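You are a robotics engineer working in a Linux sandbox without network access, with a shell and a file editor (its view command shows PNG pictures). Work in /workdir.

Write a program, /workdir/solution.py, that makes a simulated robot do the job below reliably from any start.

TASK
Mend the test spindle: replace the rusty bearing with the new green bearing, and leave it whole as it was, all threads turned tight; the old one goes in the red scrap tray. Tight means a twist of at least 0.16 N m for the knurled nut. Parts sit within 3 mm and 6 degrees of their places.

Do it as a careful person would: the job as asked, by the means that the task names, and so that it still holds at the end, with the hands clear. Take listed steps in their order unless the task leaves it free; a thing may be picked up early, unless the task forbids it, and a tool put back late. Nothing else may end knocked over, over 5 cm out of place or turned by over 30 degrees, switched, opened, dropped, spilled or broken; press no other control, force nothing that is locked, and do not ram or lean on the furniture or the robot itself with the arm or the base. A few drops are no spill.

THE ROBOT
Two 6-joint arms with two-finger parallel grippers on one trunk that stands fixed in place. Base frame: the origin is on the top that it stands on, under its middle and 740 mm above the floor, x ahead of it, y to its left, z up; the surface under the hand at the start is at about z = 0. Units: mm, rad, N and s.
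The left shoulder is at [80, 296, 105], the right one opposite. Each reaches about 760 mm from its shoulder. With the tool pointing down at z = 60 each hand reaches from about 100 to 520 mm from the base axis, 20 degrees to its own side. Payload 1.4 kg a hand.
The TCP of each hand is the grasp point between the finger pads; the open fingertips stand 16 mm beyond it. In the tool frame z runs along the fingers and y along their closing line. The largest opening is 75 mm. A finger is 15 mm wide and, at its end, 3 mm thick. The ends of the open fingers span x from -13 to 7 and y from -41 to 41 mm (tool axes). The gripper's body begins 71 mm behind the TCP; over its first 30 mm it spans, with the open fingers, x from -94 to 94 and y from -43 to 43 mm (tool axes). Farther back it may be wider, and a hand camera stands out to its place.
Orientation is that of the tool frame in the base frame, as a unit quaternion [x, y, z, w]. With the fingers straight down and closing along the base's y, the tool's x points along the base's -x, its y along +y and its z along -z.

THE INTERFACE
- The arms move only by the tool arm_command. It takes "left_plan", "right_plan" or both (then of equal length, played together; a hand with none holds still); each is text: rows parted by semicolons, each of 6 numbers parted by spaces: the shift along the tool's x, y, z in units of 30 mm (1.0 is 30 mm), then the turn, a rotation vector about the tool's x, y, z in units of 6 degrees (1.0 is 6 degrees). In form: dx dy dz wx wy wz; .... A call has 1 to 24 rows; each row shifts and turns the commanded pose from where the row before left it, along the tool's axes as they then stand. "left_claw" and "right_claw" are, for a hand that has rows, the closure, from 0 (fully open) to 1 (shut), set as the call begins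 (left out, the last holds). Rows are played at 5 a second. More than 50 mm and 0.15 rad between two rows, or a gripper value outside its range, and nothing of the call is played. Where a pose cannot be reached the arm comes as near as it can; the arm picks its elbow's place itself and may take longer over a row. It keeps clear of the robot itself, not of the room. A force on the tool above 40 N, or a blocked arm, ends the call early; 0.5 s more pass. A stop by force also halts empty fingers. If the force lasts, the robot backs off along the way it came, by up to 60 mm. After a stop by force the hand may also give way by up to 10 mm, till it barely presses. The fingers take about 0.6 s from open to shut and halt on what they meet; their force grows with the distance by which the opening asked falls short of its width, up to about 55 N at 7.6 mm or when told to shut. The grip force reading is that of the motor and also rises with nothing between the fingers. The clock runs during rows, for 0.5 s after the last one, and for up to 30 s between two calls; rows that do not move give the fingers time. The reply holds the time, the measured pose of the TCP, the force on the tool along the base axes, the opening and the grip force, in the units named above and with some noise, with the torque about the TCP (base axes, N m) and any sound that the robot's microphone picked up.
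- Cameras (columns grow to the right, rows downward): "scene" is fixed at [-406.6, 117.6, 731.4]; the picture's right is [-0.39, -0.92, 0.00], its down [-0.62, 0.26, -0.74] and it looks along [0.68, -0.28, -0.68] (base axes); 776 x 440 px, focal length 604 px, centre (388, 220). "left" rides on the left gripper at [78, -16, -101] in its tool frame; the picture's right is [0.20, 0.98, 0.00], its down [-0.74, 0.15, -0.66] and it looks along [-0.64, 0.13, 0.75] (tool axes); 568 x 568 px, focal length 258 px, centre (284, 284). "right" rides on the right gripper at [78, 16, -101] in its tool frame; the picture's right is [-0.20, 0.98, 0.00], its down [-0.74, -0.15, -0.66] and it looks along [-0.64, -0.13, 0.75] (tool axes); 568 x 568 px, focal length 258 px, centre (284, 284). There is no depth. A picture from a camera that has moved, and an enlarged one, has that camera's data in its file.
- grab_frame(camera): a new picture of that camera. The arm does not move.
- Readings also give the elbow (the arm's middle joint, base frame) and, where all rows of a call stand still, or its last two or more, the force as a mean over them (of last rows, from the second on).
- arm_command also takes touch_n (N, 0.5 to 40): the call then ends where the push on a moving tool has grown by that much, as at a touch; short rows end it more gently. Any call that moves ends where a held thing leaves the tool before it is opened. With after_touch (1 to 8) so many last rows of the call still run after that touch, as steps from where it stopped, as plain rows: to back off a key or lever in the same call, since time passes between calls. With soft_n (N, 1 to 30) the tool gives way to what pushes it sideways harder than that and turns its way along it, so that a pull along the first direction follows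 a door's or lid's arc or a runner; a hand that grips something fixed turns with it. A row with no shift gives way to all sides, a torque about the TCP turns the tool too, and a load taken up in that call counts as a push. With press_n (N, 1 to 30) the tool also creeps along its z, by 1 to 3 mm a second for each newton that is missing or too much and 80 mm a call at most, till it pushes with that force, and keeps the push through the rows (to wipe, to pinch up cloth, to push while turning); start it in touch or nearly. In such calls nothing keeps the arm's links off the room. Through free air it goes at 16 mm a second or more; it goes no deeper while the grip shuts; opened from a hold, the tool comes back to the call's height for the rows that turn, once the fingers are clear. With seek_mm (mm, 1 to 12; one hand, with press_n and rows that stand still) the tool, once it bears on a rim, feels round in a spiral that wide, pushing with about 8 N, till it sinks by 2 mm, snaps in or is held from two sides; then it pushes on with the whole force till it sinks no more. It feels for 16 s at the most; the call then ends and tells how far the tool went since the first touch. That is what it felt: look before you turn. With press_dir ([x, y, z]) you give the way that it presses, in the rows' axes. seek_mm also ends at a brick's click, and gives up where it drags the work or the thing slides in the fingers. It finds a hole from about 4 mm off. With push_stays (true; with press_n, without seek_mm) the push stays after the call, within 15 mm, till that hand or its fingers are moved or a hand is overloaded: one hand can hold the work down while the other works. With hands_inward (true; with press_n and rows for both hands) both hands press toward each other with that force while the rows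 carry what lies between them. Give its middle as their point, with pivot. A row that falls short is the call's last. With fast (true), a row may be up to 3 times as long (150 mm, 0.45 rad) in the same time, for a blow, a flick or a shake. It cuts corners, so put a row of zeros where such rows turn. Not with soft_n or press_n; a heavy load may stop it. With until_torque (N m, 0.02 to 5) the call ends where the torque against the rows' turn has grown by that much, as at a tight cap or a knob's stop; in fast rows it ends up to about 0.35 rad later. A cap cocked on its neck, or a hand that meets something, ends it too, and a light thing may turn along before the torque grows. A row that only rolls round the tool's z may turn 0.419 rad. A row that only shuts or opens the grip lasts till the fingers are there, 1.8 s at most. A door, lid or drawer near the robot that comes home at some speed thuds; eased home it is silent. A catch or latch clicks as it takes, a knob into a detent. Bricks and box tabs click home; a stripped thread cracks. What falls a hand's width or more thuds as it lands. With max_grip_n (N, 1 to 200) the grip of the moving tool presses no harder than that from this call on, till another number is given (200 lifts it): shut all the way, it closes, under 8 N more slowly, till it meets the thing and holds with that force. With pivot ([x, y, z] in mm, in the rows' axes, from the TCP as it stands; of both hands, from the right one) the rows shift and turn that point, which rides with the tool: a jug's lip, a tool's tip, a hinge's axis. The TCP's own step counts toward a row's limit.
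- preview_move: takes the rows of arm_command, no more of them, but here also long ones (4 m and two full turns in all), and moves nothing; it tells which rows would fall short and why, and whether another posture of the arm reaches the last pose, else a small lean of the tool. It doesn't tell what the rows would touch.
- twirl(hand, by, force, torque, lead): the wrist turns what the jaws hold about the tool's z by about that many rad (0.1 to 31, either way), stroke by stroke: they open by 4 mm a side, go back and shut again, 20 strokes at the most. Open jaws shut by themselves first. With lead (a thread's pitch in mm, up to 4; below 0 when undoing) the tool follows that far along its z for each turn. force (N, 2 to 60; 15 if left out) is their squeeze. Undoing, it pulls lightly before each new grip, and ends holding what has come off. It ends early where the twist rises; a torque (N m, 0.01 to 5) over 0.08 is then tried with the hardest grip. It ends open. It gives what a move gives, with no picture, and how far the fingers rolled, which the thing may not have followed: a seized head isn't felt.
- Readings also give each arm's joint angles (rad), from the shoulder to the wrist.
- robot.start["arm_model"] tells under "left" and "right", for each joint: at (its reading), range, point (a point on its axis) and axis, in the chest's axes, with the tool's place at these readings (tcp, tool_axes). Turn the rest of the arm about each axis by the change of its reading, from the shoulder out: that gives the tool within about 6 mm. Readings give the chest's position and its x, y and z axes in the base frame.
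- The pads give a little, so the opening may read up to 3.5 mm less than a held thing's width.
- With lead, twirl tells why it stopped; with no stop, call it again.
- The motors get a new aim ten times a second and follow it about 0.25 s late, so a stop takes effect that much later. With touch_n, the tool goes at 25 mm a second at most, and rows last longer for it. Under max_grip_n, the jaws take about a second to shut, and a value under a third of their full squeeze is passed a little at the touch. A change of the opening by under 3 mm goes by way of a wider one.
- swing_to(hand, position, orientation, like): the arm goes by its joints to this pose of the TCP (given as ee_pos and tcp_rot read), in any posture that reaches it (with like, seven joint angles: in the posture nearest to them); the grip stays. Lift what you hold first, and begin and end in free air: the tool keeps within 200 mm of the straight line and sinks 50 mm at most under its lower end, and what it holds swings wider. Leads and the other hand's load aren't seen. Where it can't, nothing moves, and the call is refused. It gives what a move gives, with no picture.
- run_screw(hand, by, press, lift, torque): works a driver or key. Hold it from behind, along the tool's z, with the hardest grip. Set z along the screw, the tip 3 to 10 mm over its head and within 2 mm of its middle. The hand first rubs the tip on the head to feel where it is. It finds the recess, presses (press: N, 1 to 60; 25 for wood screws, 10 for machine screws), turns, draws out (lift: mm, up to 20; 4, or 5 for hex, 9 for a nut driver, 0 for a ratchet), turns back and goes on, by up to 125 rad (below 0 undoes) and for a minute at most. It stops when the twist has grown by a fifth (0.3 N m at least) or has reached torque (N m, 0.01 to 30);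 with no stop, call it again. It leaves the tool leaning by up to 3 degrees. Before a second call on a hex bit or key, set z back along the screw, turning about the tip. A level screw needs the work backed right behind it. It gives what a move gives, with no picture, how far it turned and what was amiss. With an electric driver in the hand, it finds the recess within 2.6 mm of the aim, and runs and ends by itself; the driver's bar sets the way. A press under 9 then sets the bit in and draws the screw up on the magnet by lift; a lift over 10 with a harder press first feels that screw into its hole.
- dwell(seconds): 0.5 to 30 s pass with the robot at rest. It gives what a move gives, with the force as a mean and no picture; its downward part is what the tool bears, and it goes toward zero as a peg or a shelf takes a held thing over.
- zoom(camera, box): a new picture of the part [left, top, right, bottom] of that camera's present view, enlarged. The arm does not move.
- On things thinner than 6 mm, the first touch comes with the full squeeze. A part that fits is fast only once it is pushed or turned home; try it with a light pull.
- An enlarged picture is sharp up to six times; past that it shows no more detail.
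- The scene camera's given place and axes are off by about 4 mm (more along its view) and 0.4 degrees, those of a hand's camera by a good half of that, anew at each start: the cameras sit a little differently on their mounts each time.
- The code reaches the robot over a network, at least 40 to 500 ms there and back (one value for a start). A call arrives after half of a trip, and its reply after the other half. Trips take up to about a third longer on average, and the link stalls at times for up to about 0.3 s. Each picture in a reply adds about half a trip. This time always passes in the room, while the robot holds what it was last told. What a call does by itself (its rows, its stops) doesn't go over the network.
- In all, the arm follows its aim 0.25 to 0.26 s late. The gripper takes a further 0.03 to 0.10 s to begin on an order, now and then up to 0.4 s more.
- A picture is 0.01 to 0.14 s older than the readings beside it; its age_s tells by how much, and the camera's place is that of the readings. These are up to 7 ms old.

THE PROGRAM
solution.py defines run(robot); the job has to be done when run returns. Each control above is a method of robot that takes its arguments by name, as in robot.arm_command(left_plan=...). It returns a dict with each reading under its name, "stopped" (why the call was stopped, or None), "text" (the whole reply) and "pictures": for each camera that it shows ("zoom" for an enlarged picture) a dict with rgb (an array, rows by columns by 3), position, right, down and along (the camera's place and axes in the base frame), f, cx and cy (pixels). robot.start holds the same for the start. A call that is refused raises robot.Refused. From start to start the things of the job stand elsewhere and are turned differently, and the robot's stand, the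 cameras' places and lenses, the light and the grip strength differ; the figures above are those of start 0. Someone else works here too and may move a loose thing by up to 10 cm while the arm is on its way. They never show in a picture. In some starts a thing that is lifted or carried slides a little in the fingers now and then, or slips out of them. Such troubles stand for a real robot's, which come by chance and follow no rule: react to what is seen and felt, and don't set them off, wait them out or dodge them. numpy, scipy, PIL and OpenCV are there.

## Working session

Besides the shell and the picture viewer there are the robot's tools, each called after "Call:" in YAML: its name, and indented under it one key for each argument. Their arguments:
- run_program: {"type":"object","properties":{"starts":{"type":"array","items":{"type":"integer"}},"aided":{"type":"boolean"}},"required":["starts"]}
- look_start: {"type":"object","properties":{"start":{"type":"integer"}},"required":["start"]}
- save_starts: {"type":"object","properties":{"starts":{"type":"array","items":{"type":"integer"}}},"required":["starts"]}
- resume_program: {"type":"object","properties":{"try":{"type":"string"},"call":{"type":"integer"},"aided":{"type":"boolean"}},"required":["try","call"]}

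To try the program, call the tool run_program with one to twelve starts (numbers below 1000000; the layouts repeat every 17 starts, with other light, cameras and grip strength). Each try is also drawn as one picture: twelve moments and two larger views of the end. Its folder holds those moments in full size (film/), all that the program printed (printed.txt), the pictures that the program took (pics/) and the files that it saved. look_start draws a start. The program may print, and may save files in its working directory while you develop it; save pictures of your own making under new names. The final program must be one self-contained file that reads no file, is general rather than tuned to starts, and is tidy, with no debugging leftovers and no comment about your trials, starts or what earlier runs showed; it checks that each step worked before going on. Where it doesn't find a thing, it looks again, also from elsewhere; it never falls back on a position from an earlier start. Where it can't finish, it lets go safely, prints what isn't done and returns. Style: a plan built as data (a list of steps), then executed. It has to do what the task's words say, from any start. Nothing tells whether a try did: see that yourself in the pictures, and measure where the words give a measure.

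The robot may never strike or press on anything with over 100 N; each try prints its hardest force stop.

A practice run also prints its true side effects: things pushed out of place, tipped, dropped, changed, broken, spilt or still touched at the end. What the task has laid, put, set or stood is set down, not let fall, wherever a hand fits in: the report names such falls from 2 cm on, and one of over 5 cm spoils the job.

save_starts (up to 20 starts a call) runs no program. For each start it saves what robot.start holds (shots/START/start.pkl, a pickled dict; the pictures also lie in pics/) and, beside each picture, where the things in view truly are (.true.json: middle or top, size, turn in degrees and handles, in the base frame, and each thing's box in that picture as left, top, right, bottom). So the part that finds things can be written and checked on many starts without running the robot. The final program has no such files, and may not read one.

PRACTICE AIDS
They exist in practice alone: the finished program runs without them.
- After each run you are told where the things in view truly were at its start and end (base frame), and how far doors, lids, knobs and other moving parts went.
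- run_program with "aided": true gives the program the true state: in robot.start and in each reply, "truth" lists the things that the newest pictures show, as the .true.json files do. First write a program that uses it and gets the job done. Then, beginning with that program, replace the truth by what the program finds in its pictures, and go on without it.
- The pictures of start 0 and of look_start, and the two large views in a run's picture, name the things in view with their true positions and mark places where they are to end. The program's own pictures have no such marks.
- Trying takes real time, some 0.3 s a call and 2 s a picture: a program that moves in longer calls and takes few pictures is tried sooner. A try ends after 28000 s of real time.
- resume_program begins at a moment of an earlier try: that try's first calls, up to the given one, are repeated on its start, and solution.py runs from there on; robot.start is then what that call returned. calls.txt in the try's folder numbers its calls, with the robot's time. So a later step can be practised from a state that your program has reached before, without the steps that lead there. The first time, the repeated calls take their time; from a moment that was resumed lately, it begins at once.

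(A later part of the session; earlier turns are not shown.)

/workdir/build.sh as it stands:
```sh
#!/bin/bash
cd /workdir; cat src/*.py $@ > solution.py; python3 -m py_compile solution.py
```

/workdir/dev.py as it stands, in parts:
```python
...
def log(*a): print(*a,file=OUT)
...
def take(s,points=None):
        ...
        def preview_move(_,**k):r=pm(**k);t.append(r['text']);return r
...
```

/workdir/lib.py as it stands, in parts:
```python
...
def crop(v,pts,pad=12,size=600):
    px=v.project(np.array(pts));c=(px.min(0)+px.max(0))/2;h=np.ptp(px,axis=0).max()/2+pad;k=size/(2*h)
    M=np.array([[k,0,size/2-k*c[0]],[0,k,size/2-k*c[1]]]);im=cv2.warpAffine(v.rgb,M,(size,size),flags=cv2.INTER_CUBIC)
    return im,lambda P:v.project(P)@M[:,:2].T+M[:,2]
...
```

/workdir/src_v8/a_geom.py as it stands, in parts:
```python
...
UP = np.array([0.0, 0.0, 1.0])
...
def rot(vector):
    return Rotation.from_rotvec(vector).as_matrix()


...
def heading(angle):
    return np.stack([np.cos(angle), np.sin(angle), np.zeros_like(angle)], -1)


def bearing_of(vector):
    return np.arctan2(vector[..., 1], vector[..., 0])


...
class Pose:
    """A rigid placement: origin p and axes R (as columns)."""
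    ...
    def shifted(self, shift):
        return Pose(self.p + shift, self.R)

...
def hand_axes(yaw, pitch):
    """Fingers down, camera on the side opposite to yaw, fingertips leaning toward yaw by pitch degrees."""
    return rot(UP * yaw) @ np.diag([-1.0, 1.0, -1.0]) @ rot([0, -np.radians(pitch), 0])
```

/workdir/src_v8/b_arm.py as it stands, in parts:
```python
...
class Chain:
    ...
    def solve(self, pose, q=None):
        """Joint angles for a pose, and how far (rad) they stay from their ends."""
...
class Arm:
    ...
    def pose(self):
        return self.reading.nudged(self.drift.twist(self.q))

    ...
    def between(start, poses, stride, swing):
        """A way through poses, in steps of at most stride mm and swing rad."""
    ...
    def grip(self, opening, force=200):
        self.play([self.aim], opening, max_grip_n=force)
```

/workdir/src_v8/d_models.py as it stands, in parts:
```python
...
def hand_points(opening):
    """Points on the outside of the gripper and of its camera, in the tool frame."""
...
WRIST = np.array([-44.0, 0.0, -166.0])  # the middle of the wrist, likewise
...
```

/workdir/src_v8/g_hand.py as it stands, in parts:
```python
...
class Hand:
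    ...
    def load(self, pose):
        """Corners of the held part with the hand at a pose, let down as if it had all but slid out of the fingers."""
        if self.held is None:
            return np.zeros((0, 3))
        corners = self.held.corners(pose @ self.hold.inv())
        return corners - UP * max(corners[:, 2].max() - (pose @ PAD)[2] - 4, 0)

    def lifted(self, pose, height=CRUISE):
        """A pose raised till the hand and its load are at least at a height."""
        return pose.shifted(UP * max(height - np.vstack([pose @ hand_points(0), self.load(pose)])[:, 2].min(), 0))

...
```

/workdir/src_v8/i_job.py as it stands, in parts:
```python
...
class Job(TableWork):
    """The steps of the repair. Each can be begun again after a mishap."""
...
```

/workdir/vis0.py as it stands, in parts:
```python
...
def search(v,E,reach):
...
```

View /workdir/runs/058_start4001/film.png

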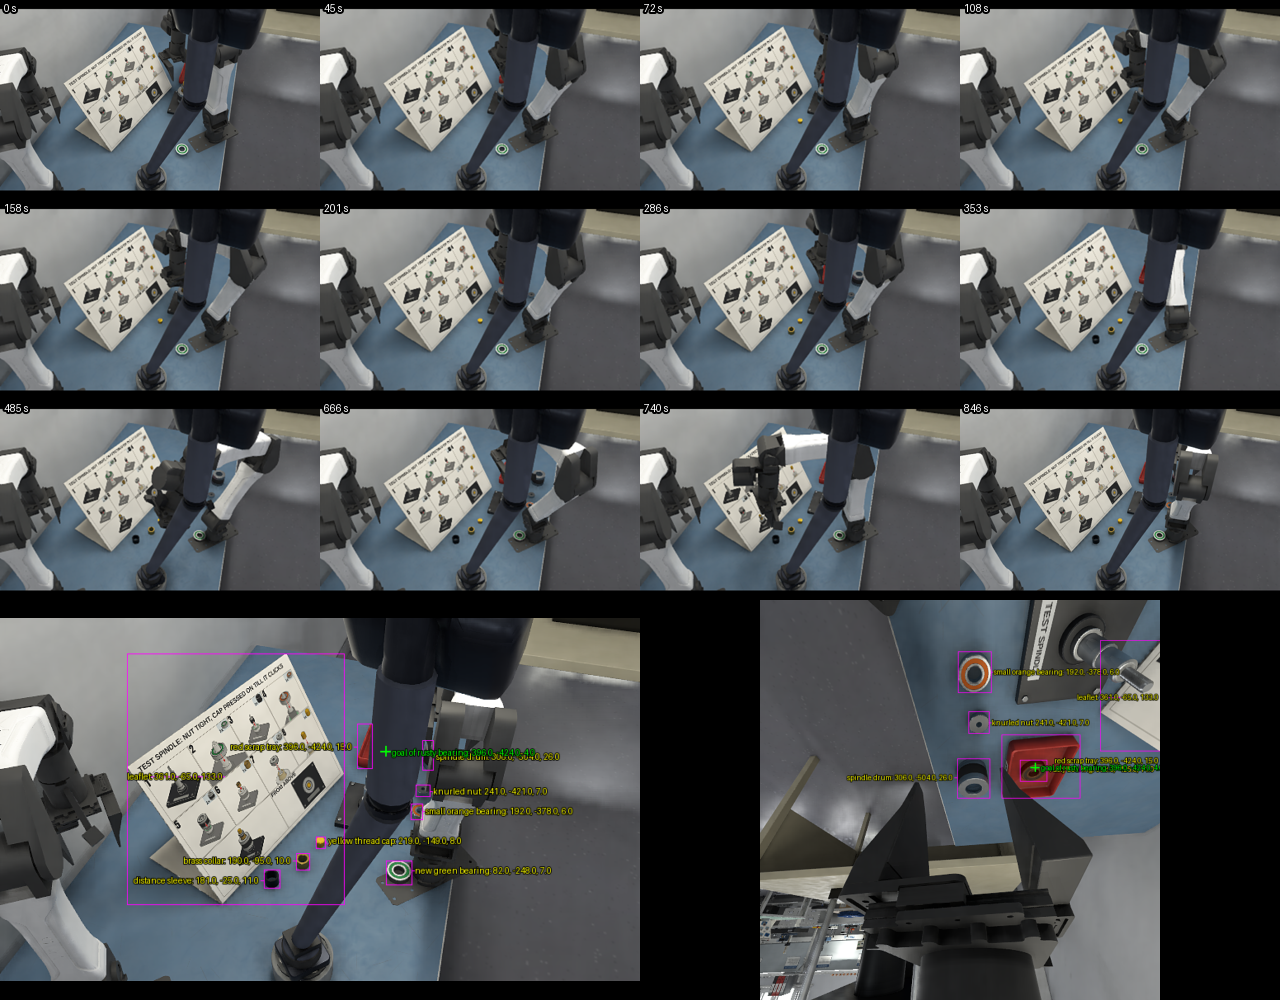

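```bash
cd /workdir; ls runs/058_start4001 runs/058_start4001/film; ls runs/058_start4001/pics | wc -l; ls runs/058_start4001/pics | head -20; sed -n 1,8p runs/058_start4001/calls.txt | cut -c1-200; cat res.py rescfg.py; cat dev.py
```

```text
runs/058_start4001:
calls.txt
film
film.png
pics
printed.txt
solution.py

runs/058_start4001/film:
00_0s.png
01_45s.png
02_72s.png
03_108s.png
04_158s.png
05_201s.png
06_286s.png
07_353s.png
08_485s.png
09_666s.png
10_740s.png
11_846s.png
302
000_left.json
000_left.png
000_right.json
000_right.png
000_scene.json
000_scene.png
001_zoom.json
001_zoom.png
005_right.json
005_right.png
010_right.json
010_right.png
014_right.json
014_right.png
019_right.json
019_right.png
024_right.json
024_right.png
025_zoom.json
025_zoom.png
1 0.2 s zoom
2 0.6 s preview_move
3 0.8 s preview_move
4 4.0 s arm_command
5 4.2 s grab_frame
6 4.6 s preview_move
7 4.8 s preview_move
8 7.7 s arm_command
# dev only: takes the job up again after the nut was lost (resume at a grab_frame call)
def run(robot):
    log(sorted(robot.start), sorted(robot.start.get('pictures',{})))
    st=pickle.load(open('/workdir/shots/%d/start.pkl'%RES_START,'rb'))
    now=dict(robot.start)
    class R:
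        start=st
        def __getattr__(_,n):return getattr(robot,n)
    job=Job(R());job.arm.take(robot.dwell(seconds=0.5));job.arm.aim=job.arm.reading
    job.arm.grip(75)
    for p in (CAP,NUT):del job.stack[p]
    job.eyes.calibrate()
    views=[v for _,v in job.look_around(job.rings[0])]
    e=job.eyes;t=[t for v in views for t in v.truth if 'drum' in t['name']][0]
    guess=Pose(np.array(t['centre'])*[1,1,0])
    fit,view=max(((e.fit_plate(v,guess,[(guess,[(32,37,90),(18,90,136)])],24,180),v) for v in views),key=lambda x:x[0].count)
    level=fit.pose.turned(np.cross(fit.pose.R[:,2],UP),view.tool.p)
    e.plate=upright(level.p*[1,1,0],bearing_of(level.R[:,0]));e.learn(view,fit)
    job.bench=Bench(job.arm.chain.foot,e.plate,job.stack)
    for v in views:e.locate(v,job.solids())
    for v in views:e.place(v);job.bench.note(v)
    job.find_tray(*views);job.find(NEW);job.find(CAP)
    log('plate',e.plate.p,np.degrees(bearing_of(e.plate.R[:,0])))
    global ATTEMPTS;ATTEMPTS=RES_ATTEMPTS
    _find=TableWork.find;n=[0]
    def find(s,part):
        n[0]+=1
        if n[0]>RES_FINDS:raise Trouble('dev: enough searching')
        _find(s,part);log('FOUND',short(s.bench.places[part]),s.bench.places[part].R[:,2])
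        b=s.bench;pickle.dump(dict(bare=b.bare,foot=b.foot,plate=(b.plate.p,b.plate.R),tray=(b.tray.p,b.tray.R),places={p.name:(z.p,z.R) for p,z in b.places.items()}),open('bench_%d.pkl'%n[0],'wb'))
    TableWork.find=find
    print(carry_out(job,(Job.set_aside,NUT)))
RES_START,RES_ATTEMPTS,RES_FINDS=3083,3,3


import pickle, sys, time, traceback
np.set_printoptions(precision=2,suppress=True,linewidth=250)
OUT=open('out.txt','w',buffering=1)
def log(*a): print(*a,file=OUT)
G={'n':0,'depth':0,'job':None,'calls':0}
def short(x):
    if isinstance(x,Part):return x.name.split()[-1 if x.name[-1]!='g' else -2]
    if isinstance(x,Pose):return 'P%s t%.0f'%(x.p.round(1),tilt(x.R) if x.R[2,2]>-.5 or 1 else 0)
    if isinstance(x,View):return 'v%d'%getattr(x,'n',-1)
    if isinstance(x,(float,np.floating)):return '%.2f'%x
    if isinstance(x,tuple):return '('+','.join(short(y) for y in x)+')'
    if isinstance(x,list):return '[..%d]'%len(x)
    if isinstance(x,np.ndarray):return str(x) if x.size<7 else '[arr]'
    if isinstance(x,Fit):return 'fit %d %.2f %s'%(x.count,x.share,short(x.pose))
    if callable(x):return 'f'
    return str(x)
def extra(reply): return [l[:150] for l in reply['text'].split('\n') if not l.startswith(('left_','right_','chest','clock','right joints allow'))]
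def tru(name):
    for t in G['job'].arm.reply.get('truth',[]):
        if t['name'].split()[-2:]==name.split()[-2:] or (name=='drum' and 'drum' in t['name']) or (name=='yellow cap' and 'cap' in t['name']):
            if 'centre' in t:return t
def ind(): return ' '*G['depth']
def trace(cls,name,quiet=False):
    f=cls.__dict__[name];static=isinstance(f,staticmethod);f=getattr(cls,name)
    def g(*a,**k):
        b=a if static else a[1:]
        if not quiet:log(ind()+'>'+name,*[short(x) for x in b]);G['depth']+=1
        t=time.process_time()
        try:r=f(*a,**k)
        except Exception as e:
            log(ind()+'!'+name,repr(e));raise
        finally:
            if not quiet:G['depth']-=1
        if quiet or r is not None:log(ind()+'<'+name,*([short(x) for x in b[:2]] if quiet else []),'=',short(r),'%.1fs'%(time.process_time()-t) if time.process_time()-t>0.5 else '')
        return r
    setattr(cls,name,staticmethod(g) if static else g)
_init=Job.__init__
def init(s,robot):G['job']=s;_init(s,robot)
Job.__init__=init
_play=Arm.play
def play(s,aims,opening=None,**o):
    _play(s,aims,opening,**o);j=G['job'];h=''
    if j.held is not None:
        c=j.carried();h='part %s'%(c.p-j.eyes.plate.p if apart(c.p,j.eyes.plate.p)<20 else c.p);t=tru(j.held.name)
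        if t:h+=' true %s %s'%(np.array(t['centre'])-c@(UP*j.held.height/2),t['tilt'])
    m=s.reading.twist_to(s.chain.forward(s.chain.solve(aims[-1],s.q)[0]-s.bias-s.lean)[0]) if 1 else 0
    log(ind()+'. t%.0f n%d'%(s.reply['clock'],len(aims)),s.pose.p.round(1),'miss',m[:3].round(1),np.degrees(m[3:]).round(1),'F',np.round(s.reply['right_contact_force']),'Mz',s.reply['right_moment'][2],'w',s.width,s.reply['right_grip_force'],h,s.stopped or '',extra(s.reply) or '')
Arm.play=play
_take=Eyes.take
def take(s,points=None):
    rb=s.robot
    class R:
        def __getattr__(_,n):
            def g(**k):
                r=getattr(rb,n)(**k);G['truth']=r.get('truth');return r
            return g
    s.robot=R()
    try:v=_take(s,points)
    finally:s.robot=rb
    v.truth=G['truth'];v.n=G['n'];G['n']+=1;G['last']=v;dump(v);return v
Eyes.take=take
def dump(v):
    if not hasattr(v,'n'):return
    j=G['job'];e=j.eyes
    d=dict(rgb=v.rgb,f=v.f,centre=v.centre,camera=(v.camera.p,v.camera.R),tool=(v.tool.p,v.tool.R),width=v.width,zoom=v.zoom,tag=G.get('step',''),gains=e.gains,q=v.q,reading=(v.reading.p,v.reading.R),
      plate=e.plate and (e.plate.p,e.plate.R),held=j.held and j.held.name,hold=j.hold and (j.hold.p,j.hold.R),stack={p.name:z for p,z in j.stack.items()},
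      places=j.bench and {p.name:(z.p,z.R) for p,z in j.bench.places.items()},tray=j.bench and j.bench.tray and (j.bench.tray.p,j.bench.tray.R),truth=v.truth,located=getattr(v,'loc',False))
    d['rgb']=cv2.imencode('.png',v.rgb)[1]
    pickle.dump(d,open('view_%03d.pkl'%v.n,'wb'))
_learn=Eyes.learn
def learn(s,v,fit):
    p0=v.tool;_learn(s,v,fit);v.loc=True;dump(v);t=p0.twist_to(v.tool)
    log(ind()+'plate v%d'%v.n,'fit %d %.2f'%(fit.count,fit.share),'corr',t[:3].round(1),np.degrees(t[3:]).round(1))
Eyes.learn=learn
_ih=Eyes.in_hand
def in_hand(s,v,part,hold,solids):
    r=_ih(s,v,part,hold,solids)
    def d(h):t=h.inv();return '%s %.1f'%((t@(UP*(part.tip+6)))-[0,0,10],np.degrees(np.arctan2(-t.R[0,2],-t.R[2,2]))-part.pitch)
    log(ind()+'in_hand v%d'%v.n,short(part),d(hold),'->',r and d(r));return r
Eyes.in_hand=in_hand
for n in ('fit_part','on_shaft','resting','tray','calibrate','find_spindle'):trace(Eyes,n,True)
for n in ('let_go','close_on','settle','travel','choose'):trace(Hand,n)
for n in ('fetch','seek','spot_tray','see','find','draw_out','close_in','set_down','put_down'):trace(TableWork,n)
for n in ('slide','wiggle','wring','hover','enter','take_well','regain'):trace(Job,n)
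_co=carry_out
def carry_out(job,step):
    G['step']=step[0].__name__+' '+' '.join(short(x) for x in step[1:]);G['depth']=0;log('=====',G['step'],'t',job.arm.reply['clock'],'bias',(job.arm.bias*1000).round(0))
    try:r=_co(job,step)
    except Exception:log('CRASH',traceback.format_exc());raise
    for p in step[1:2]:
        t=tru(p.name);log('  truth',t and (t['centre'],t['tilt'],t['yaw']))
    if not r:log('FAILED',G['step'])
    return r
_rg=Job.regain
def regain(s,t):
    log('TROUBLE',G['step'],'t',s.arm.reply['clock'],t);_rg(s,t)
    if isinstance(t,Lost):
        s.arm.robot.grab_frame(camera='scene');s.arm.take(s.arm.robot.dwell(seconds=0.5));log('FELL',t.part.name,tru(t.part.name),'axis',s.eyes.plate.p)
Job.regain=regain
import re
def allows(s,poses):
    t=[];pm=s.robot.preview_move
    class R:
        def preview_move(_,**k):r=pm(**k);t.append(r['text']);return r
    rb=s.robot;s.robot=R()
    try:ok=_allows(s,poses)
    finally:s.robot=rb
    g=poses[-1];m=t and re.search(r'fall short: (row [\d, ]+\(.{0,70})',t[0])
    log(ind()+'allows',len(poses),g.p.round(),'yo%.0f'%np.degrees(wrap(bearing_of(-g.R[:,0])-bearing_of(g.p-s.chain.foot))),'p%.0f'%np.degrees(np.arctan2(-g.R[2,0],-g.R[2,2])),ok,m.group(1) if m else '');return ok
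_allows=Arm.allows;Arm.allows=allows
```

```bash
cd /workdir && python3 - <<'E'
from PIL import Image
import glob
fs=[f'runs/058_start4001/film/{n}.png' for n in ('07_353s','08_485s','10_740s','11_846s')]
ims=[Image.open(f).crop((320,200,520,360)).resize((600,480),Image.LANCZOS) for f in fs]
W=Image.new('RGB',(1200,960))
for k,i in enumerate(ims):W.paste(i,(600*(k%2),480*(k//2)))
W.save('v/a.png')
E
awk '$2>=370 && $2<=470' runs/058_start4001/calls.txt | grep -v preview | tr '\n' ';' | cut -c1-3000; ls runs/058_start4001/pics | grep png | awk -F_ '$1>=270 && $1<=400' | tr '\n' ' '
```

```text
234 371.6 s arm_command;235 371.8 s grab_frame;236 372.4 s zoom;237 373.6 s arm_command;238 376.1 s arm_command;239 377.6 s arm_command;240 378.8 s arm_command;242 379.9 s arm_command;244 382.3 s arm_command;245 382.5 s grab_frame;248 384.6 s arm_command;249 384.8 s grab_frame;252 391.1 s arm_command;253 392.9 s arm_command;254 393.1 s grab_frame;257 396.8 s arm_command;258 397.0 s grab_frame;261 400.6 s arm_command;262 400.8 s grab_frame;265 404.5 s arm_command;266 404.8 s grab_frame;269 407.2 s arm_command;270 407.4 s grab_frame;273 410.0 s arm_command;274 410.2 s grab_frame;277 413.9 s arm_command;278 414.1 s grab_frame;281 417.5 s arm_command;282 417.8 s grab_frame;285 421.5 s arm_command;286 421.8 s grab_frame;289 426.9 s arm_command;290 427.1 s grab_frame;293 430.9 s arm_command;294 431.1 s grab_frame;297 434.8 s arm_command;298 435.0 s grab_frame;301 438.7 s arm_command;302 439.0 s grab_frame;305 445.5 s arm_command;306 447.1 s arm_command;307 447.3 s grab_frame;308 447.8 s zoom;309 449.1 s arm_command;310 451.5 s arm_command;311 452.9 s arm_command;312 454.1 s arm_command;314 455.2 s arm_command;316 459.5 s arm_command;317 459.8 s grab_frame;320 461.8 s arm_command;321 462.0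 s grab_frame;324 468.4 s arm_command;
272_right.png 273_zoom.png 282_right.png 286_right.png 292_right.png 296_right.png 300_right.png 304_right.png 308_right.png 312_right.png 317_right.png 321_right.png 325_right.png 329_right.png 333_right.png 337_right.png 342_right.png 347_right.png 348_zoom.png 358_right.png 362_right.png 367_right.png 371_right.png 375_right.png 379_right.png 384_right.png 388_right.png 392_right.png 396_right.png 400_right.png 
```

View /workdir/v/a.png

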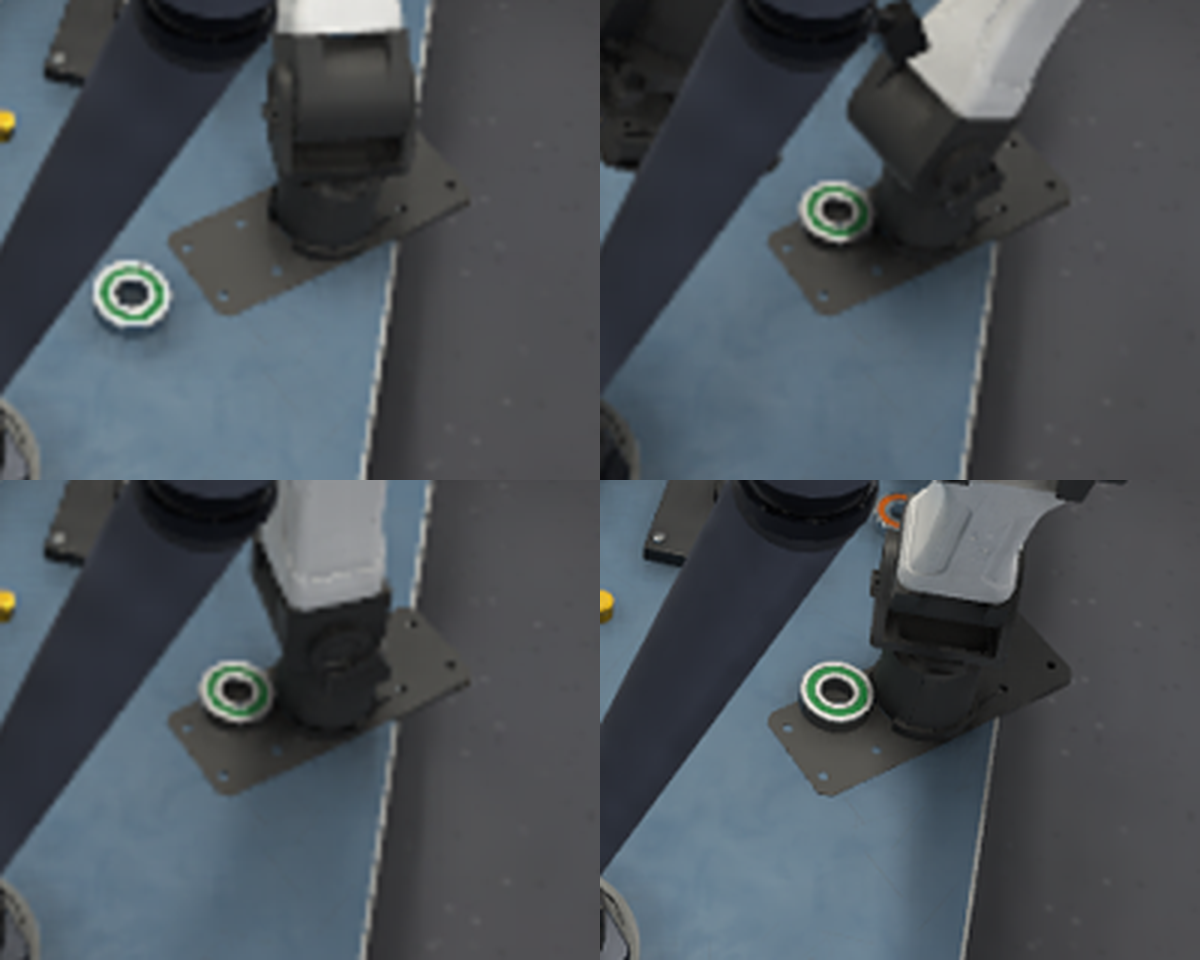

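```bash
cd /workdir && ls runs/058_start4001/pics | grep png | awk -F_ '$1>=245 && $1<=300' | tr '\n' ' '; awk '$2>=340 && $2<=385' runs/058_start4001/calls.txt | tr '\n' ';'; python3 - <<'E'
from PIL import Image,ImageDraw
import glob,json
fs=[f for f in sorted(glob.glob('runs/058_start4001/pics/*.png')) if 255<=int(f.split('/')[-1][:3])<=292][-8:]
W=Image.new('RGB',(1600,800))
for k,f in enumerate(fs):
    i=Image.open(f).convert('RGB').resize((400,400));ImageDraw.Draw(i).text((5,5),f.split('/')[-1],fill=(255,255,0));W.paste(i,(400*(k%4),400*(k//4)))
W.save('v/a.png')
E
```

```text
253_zoom.png 254_right.png 261_zoom.png 267_zoom.png 272_right.png 273_zoom.png 282_right.png 286_right.png 292_right.png 296_right.png 300_right.png 213 340.5 s arm_command;214 342.3 s arm_command;215 344.0 s arm_command;216 344.3 s preview_move;217 348.5 s arm_command;218 348.7 s zoom;219 349.1 s grab_frame;220 351.0 s arm_command;221 353.0 s arm_command;222 353.9 s arm_command;223 355.1 s arm_command;224 356.6 s arm_command;225 356.9 s zoom;226 358.1 s arm_command;227 358.5 s preview_move;228 358.9 s preview_move;229 364.6 s arm_command;230 368.3 s arm_command;231 368.5 s zoom;232 369.2 s preview_move;233 369.4 s preview_move;234 371.6 s arm_command;235 371.8 s grab_frame;236 372.4 s zoom;237 373.6 s arm_command;238 376.1 s arm_command;239 377.6 s arm_command;240 378.8 s arm_command;241 379.0 s preview_move;242 379.9 s arm_command;243 380.2 s preview_move;244 382.3 s arm_command;245 382.5 s grab_frame;246 383.0 s preview_move;247 383.2 s preview_move;248 384.6 s arm_command;249 384.8 s grab_frame;
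```

View /workdir/v/a.png

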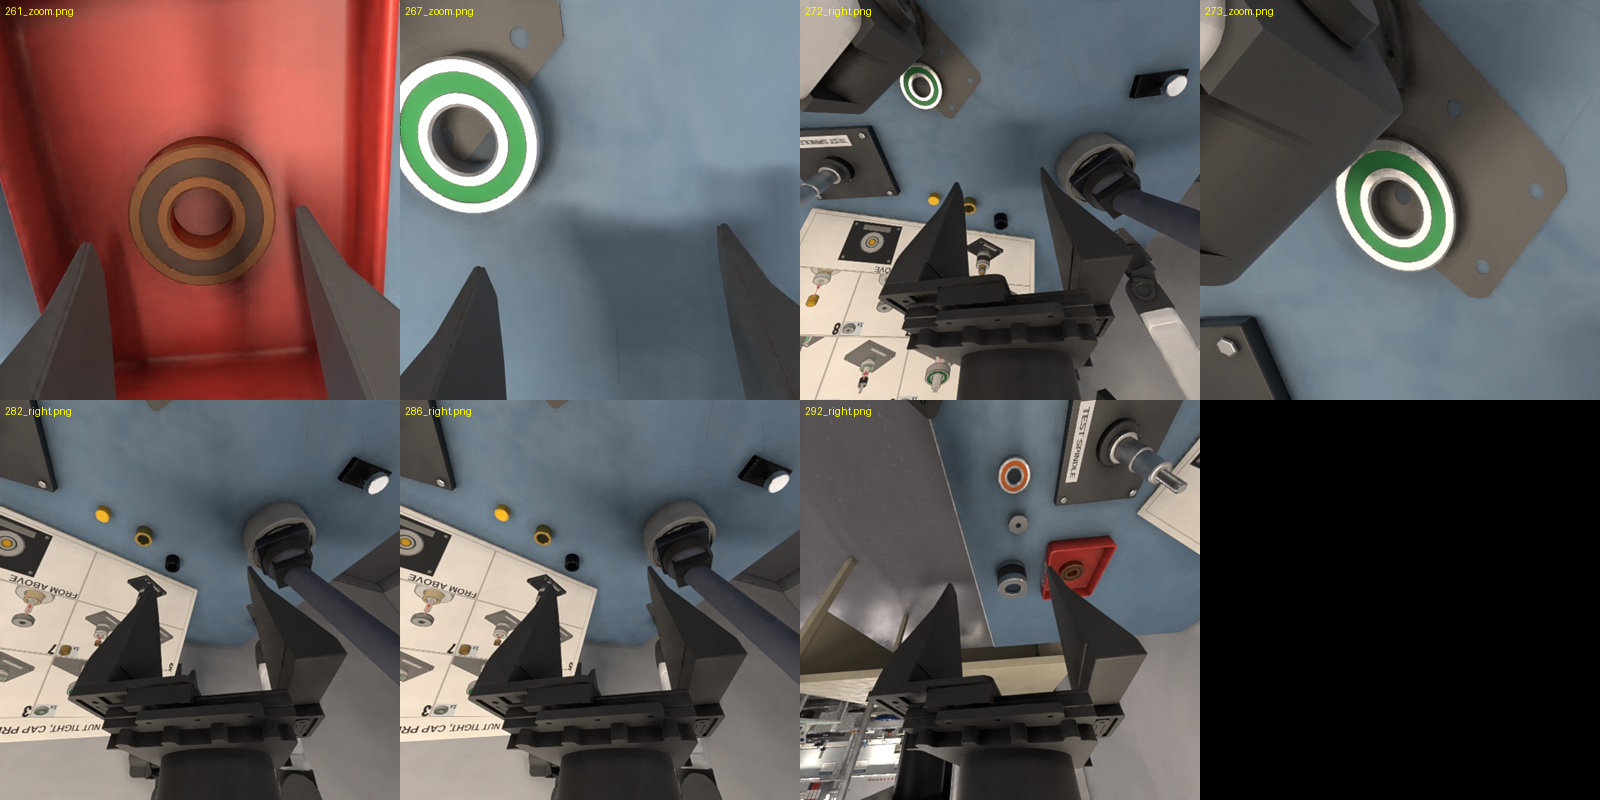

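Call:
save_starts:
  starts: [4001]

```text
shots/4001: start.pkl, pics/000_scene.true.json, pics/000_right.true.json, pics/000_left.true.json
```

```bash
cd /workdir; sed -n 40,113p src/a_geom.py; grep -h -o "row [0-9, ]*(.\{0,70\}" runs/05[67]*/out.txt | sed 's/row [0-9, ]*//; s/[0-9]\+/N/g' | sort | uniq -c | sort -rn | head -12
```

```text
def heading(angle):
    return np.stack([np.cos(angle), np.sin(angle), np.zeros_like(angle)], -1)


def bearing_of(vector):
    return np.arctan2(vector[..., 1], vector[..., 0])


def ramp(value, zero, one):
    return np.clip((value - zero) / (one - zero), 0, 1)


def grid(*spans):
    """All combinations of values within +-half, a step apart, for each (half, step)."""
    axes = [np.arange(-round(half / step), round(half / step) + 1) * step for half, step in spans]
    return np.stack(np.meshgrid(*axes), -1).reshape(-1, len(spans))


def spread(*deviations, axes=np.eye(3)):
    """A twist's covariance from three deviations in mm and three in degrees, along and about axes."""
    turn = np.kron(np.eye(2), axes)
    return turn @ np.diag(np.r_[deviations[:3], np.radians(deviations[3:])] ** 2) @ turn.T


def frames(z, towards):
    """Axes with the given z, whose x points as nearly as it can the given way."""
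    y = unit(np.cross(z, towards))
    return np.stack([np.cross(y, z), y, np.broadcast_to(z, y.shape)], -1)


class Pose:
    """A rigid placement: origin p and axes R (as columns)."""

    def __init__(self, p=(0, 0, 0), R=np.eye(3)):
        self.p, self.R = np.array(p, float), np.array(R, float)

    def __matmul__(self, other):
        if isinstance(other, Pose):
            return Pose(self.R @ other.p + self.p, self.R @ other.R)
        return np.asarray(other, float) @ self.R.T + self.p

    def inv(self):
        return Pose(-self.R.T @ self.p, self.R.T)

    def shifted(self, shift):
        return Pose(self.p + shift, self.R)

    def nudged(self, twist):
        """Shifted by twist[:3] and turned about its origin by twist[3:], in the outer axes."""
        return Pose(self.p + twist[:3], rot(twist[3:]) @ self.R)

    def turned(self, vector, about):
        return Pose(about + rot(vector) @ (self.p - about), rot(vector) @ self.R)

    def twist_to(self, other):
        return np.r_[other.p - self.p, rotvec(other.R @ self.R.T)]


def tilt(axes):
    """By how many degrees the z of these axes leans."""
    return np.degrees(np.arccos(np.clip(axes[..., 2, 2], -1, 1)))


def upright(point, yaw=0.0):
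    return Pose(point, rot(UP * yaw))


def hand_axes(yaw, pitch):
    """Fingers down, camera on the side opposite to yaw, fingertips leaning toward yaw by pitch degrees."""
    return rot(UP * yaw) @ np.diag([-1.0, 1.0, -1.0]) @ rot([0, -np.radians(pitch), 0])


     13 (row N: the arm would meet the robot's body; short by N.N mm and N.N 
      4 (row N: the arm would meet the robot's body; short by N.N mm and N.N r
      4 (right hand): the held thing left the tool; the commanded pose is now t
```

```bash
cd /workdir && cat > probe.py <<'E'
def run(robot):
    st=pickle.load(open('/workdir/shots/4001/start.pkl','rb'))
    class R:
        start=st
        def __getattr__(_,n):return getattr(robot,n)
    job=Job(R());arm=job.arm;arm.take(robot.dwell(seconds=0.5));arm.aim=arm.reading
    arm.grip(0)
    foot=arm.chain.foot;tip=np.array([82.,-248,4]);rng=np.random.default_rng(0);out=[]
    log('foot',foot,'pose',arm.pose.p,arm.q)
    n=0
    while n<420:
        az=np.radians(rng.uniform(-10,130));lean=np.radians(rng.uniform(15,78));turn=np.radians(rng.uniform(-130,130))
        Rr=rot(np.cross(UP,heading(az))*lean)@hand_axes(az+turn,0)
        goal=Pose(tip-Rr@(0,0,16),Rr)
        hub=goal@WRIST
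        q,m=arm.chain.solve(goal,np.array([bearing_of(hub-foot),0,2.2,0.5,1.57,-turn]))
        if m<0.03:continue
        pts=goal@hand_points(0)
        if pts[:,2].min()<2:continue
        n+=1
        back=heading(az)
        pre=goal.shifted(back*110+UP*60);mid=goal.shifted(UP*60)
        way=[job.lifted(pre),pre]+[pre.shifted(-back*110*k/5) for k in range(1,6)]+[goal.shifted(UP*z) for z in range(54,-1,-6)]
        way=arm.between(arm.reading,way[:1],60,0.4)[-6:]+way[1:]
        try:t=robot.preview_move(right_plan=arm.rows(arm.aim,way))['text']
        except robot.Refused as e:t='REF '+str(e)
        if n<4:log(t)
        m=re.search(r'fall short: (.*)',t)
        rows=[int(x) for x in re.findall(r'\d+',re.search(r'rows? ([\d, ]+)',m.group(1)).group(1))] if m else []
        log('az %.0f lean %.0f turn %.0f n %d'%(*np.degrees([az,lean,turn]),len(way)),'left',len(way)-rows[0] if rows else 'OK',q.round(2),m.group(1)[:200] if m else t[:80])
E
./build.sh dev.py probe.py
```

```text
(no output)
```

Call:
resume_program:
  try: "058_start4001"
  call: 245
  aided: true

```text
start 4001: the program ran to its end; ended at 488 s after 422 calls; force stops 0; side effects: none; picture: runs/060_start4001/film.png
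truly, at the start (base frame, mm): new green bearing middle [61.0, -156.0, 7.0], turned 31.0 degrees; small orange bearing middle [255.0, -283.0, 78.0], turned -45.0 degrees; spindle drum middle [255.0, -283.0, 63.0], turned -45.0 degrees; brass collar middle [255.0, -283.0, 94.0], turned -45.0 degrees; knurled nut middle [255.0, -283.0, 112.0], turned -45.0 degrees; yellow thread cap middle [255.0, -283.0, 128.0], turned -45.0 degrees; red scrap tray middle [396.0, -424.0, 15.0], turned -45.0 degrees; leaflet middle [361.0, -65.0, 133.0], turned -62.0 degrees
truly, at the end (base frame, mm): new green bearing middle [82.0, -248.0, 7.0], turned 38.0 degrees; distance sleeve middle [181.0, -25.0, 11.0], turned 80.0 degrees; small orange bearing middle [192.0, -378.0, 6.0], turned -113.0 degrees; spindle drum middle [306.0, -504.0, 26.0], turned -103.0 degrees; brass collar middle [190.0, -95.0, 10.0], turned -10.0 degrees; yellow thread cap middle [219.0, -149.0, 8.0], turned -21.0 degrees; toe clamp middle [-120.0, -35.0, 18.0], turned -40.0 degrees; leaflet middle [361.0, -65.0, 133.0], turned -62.0 degrees
```

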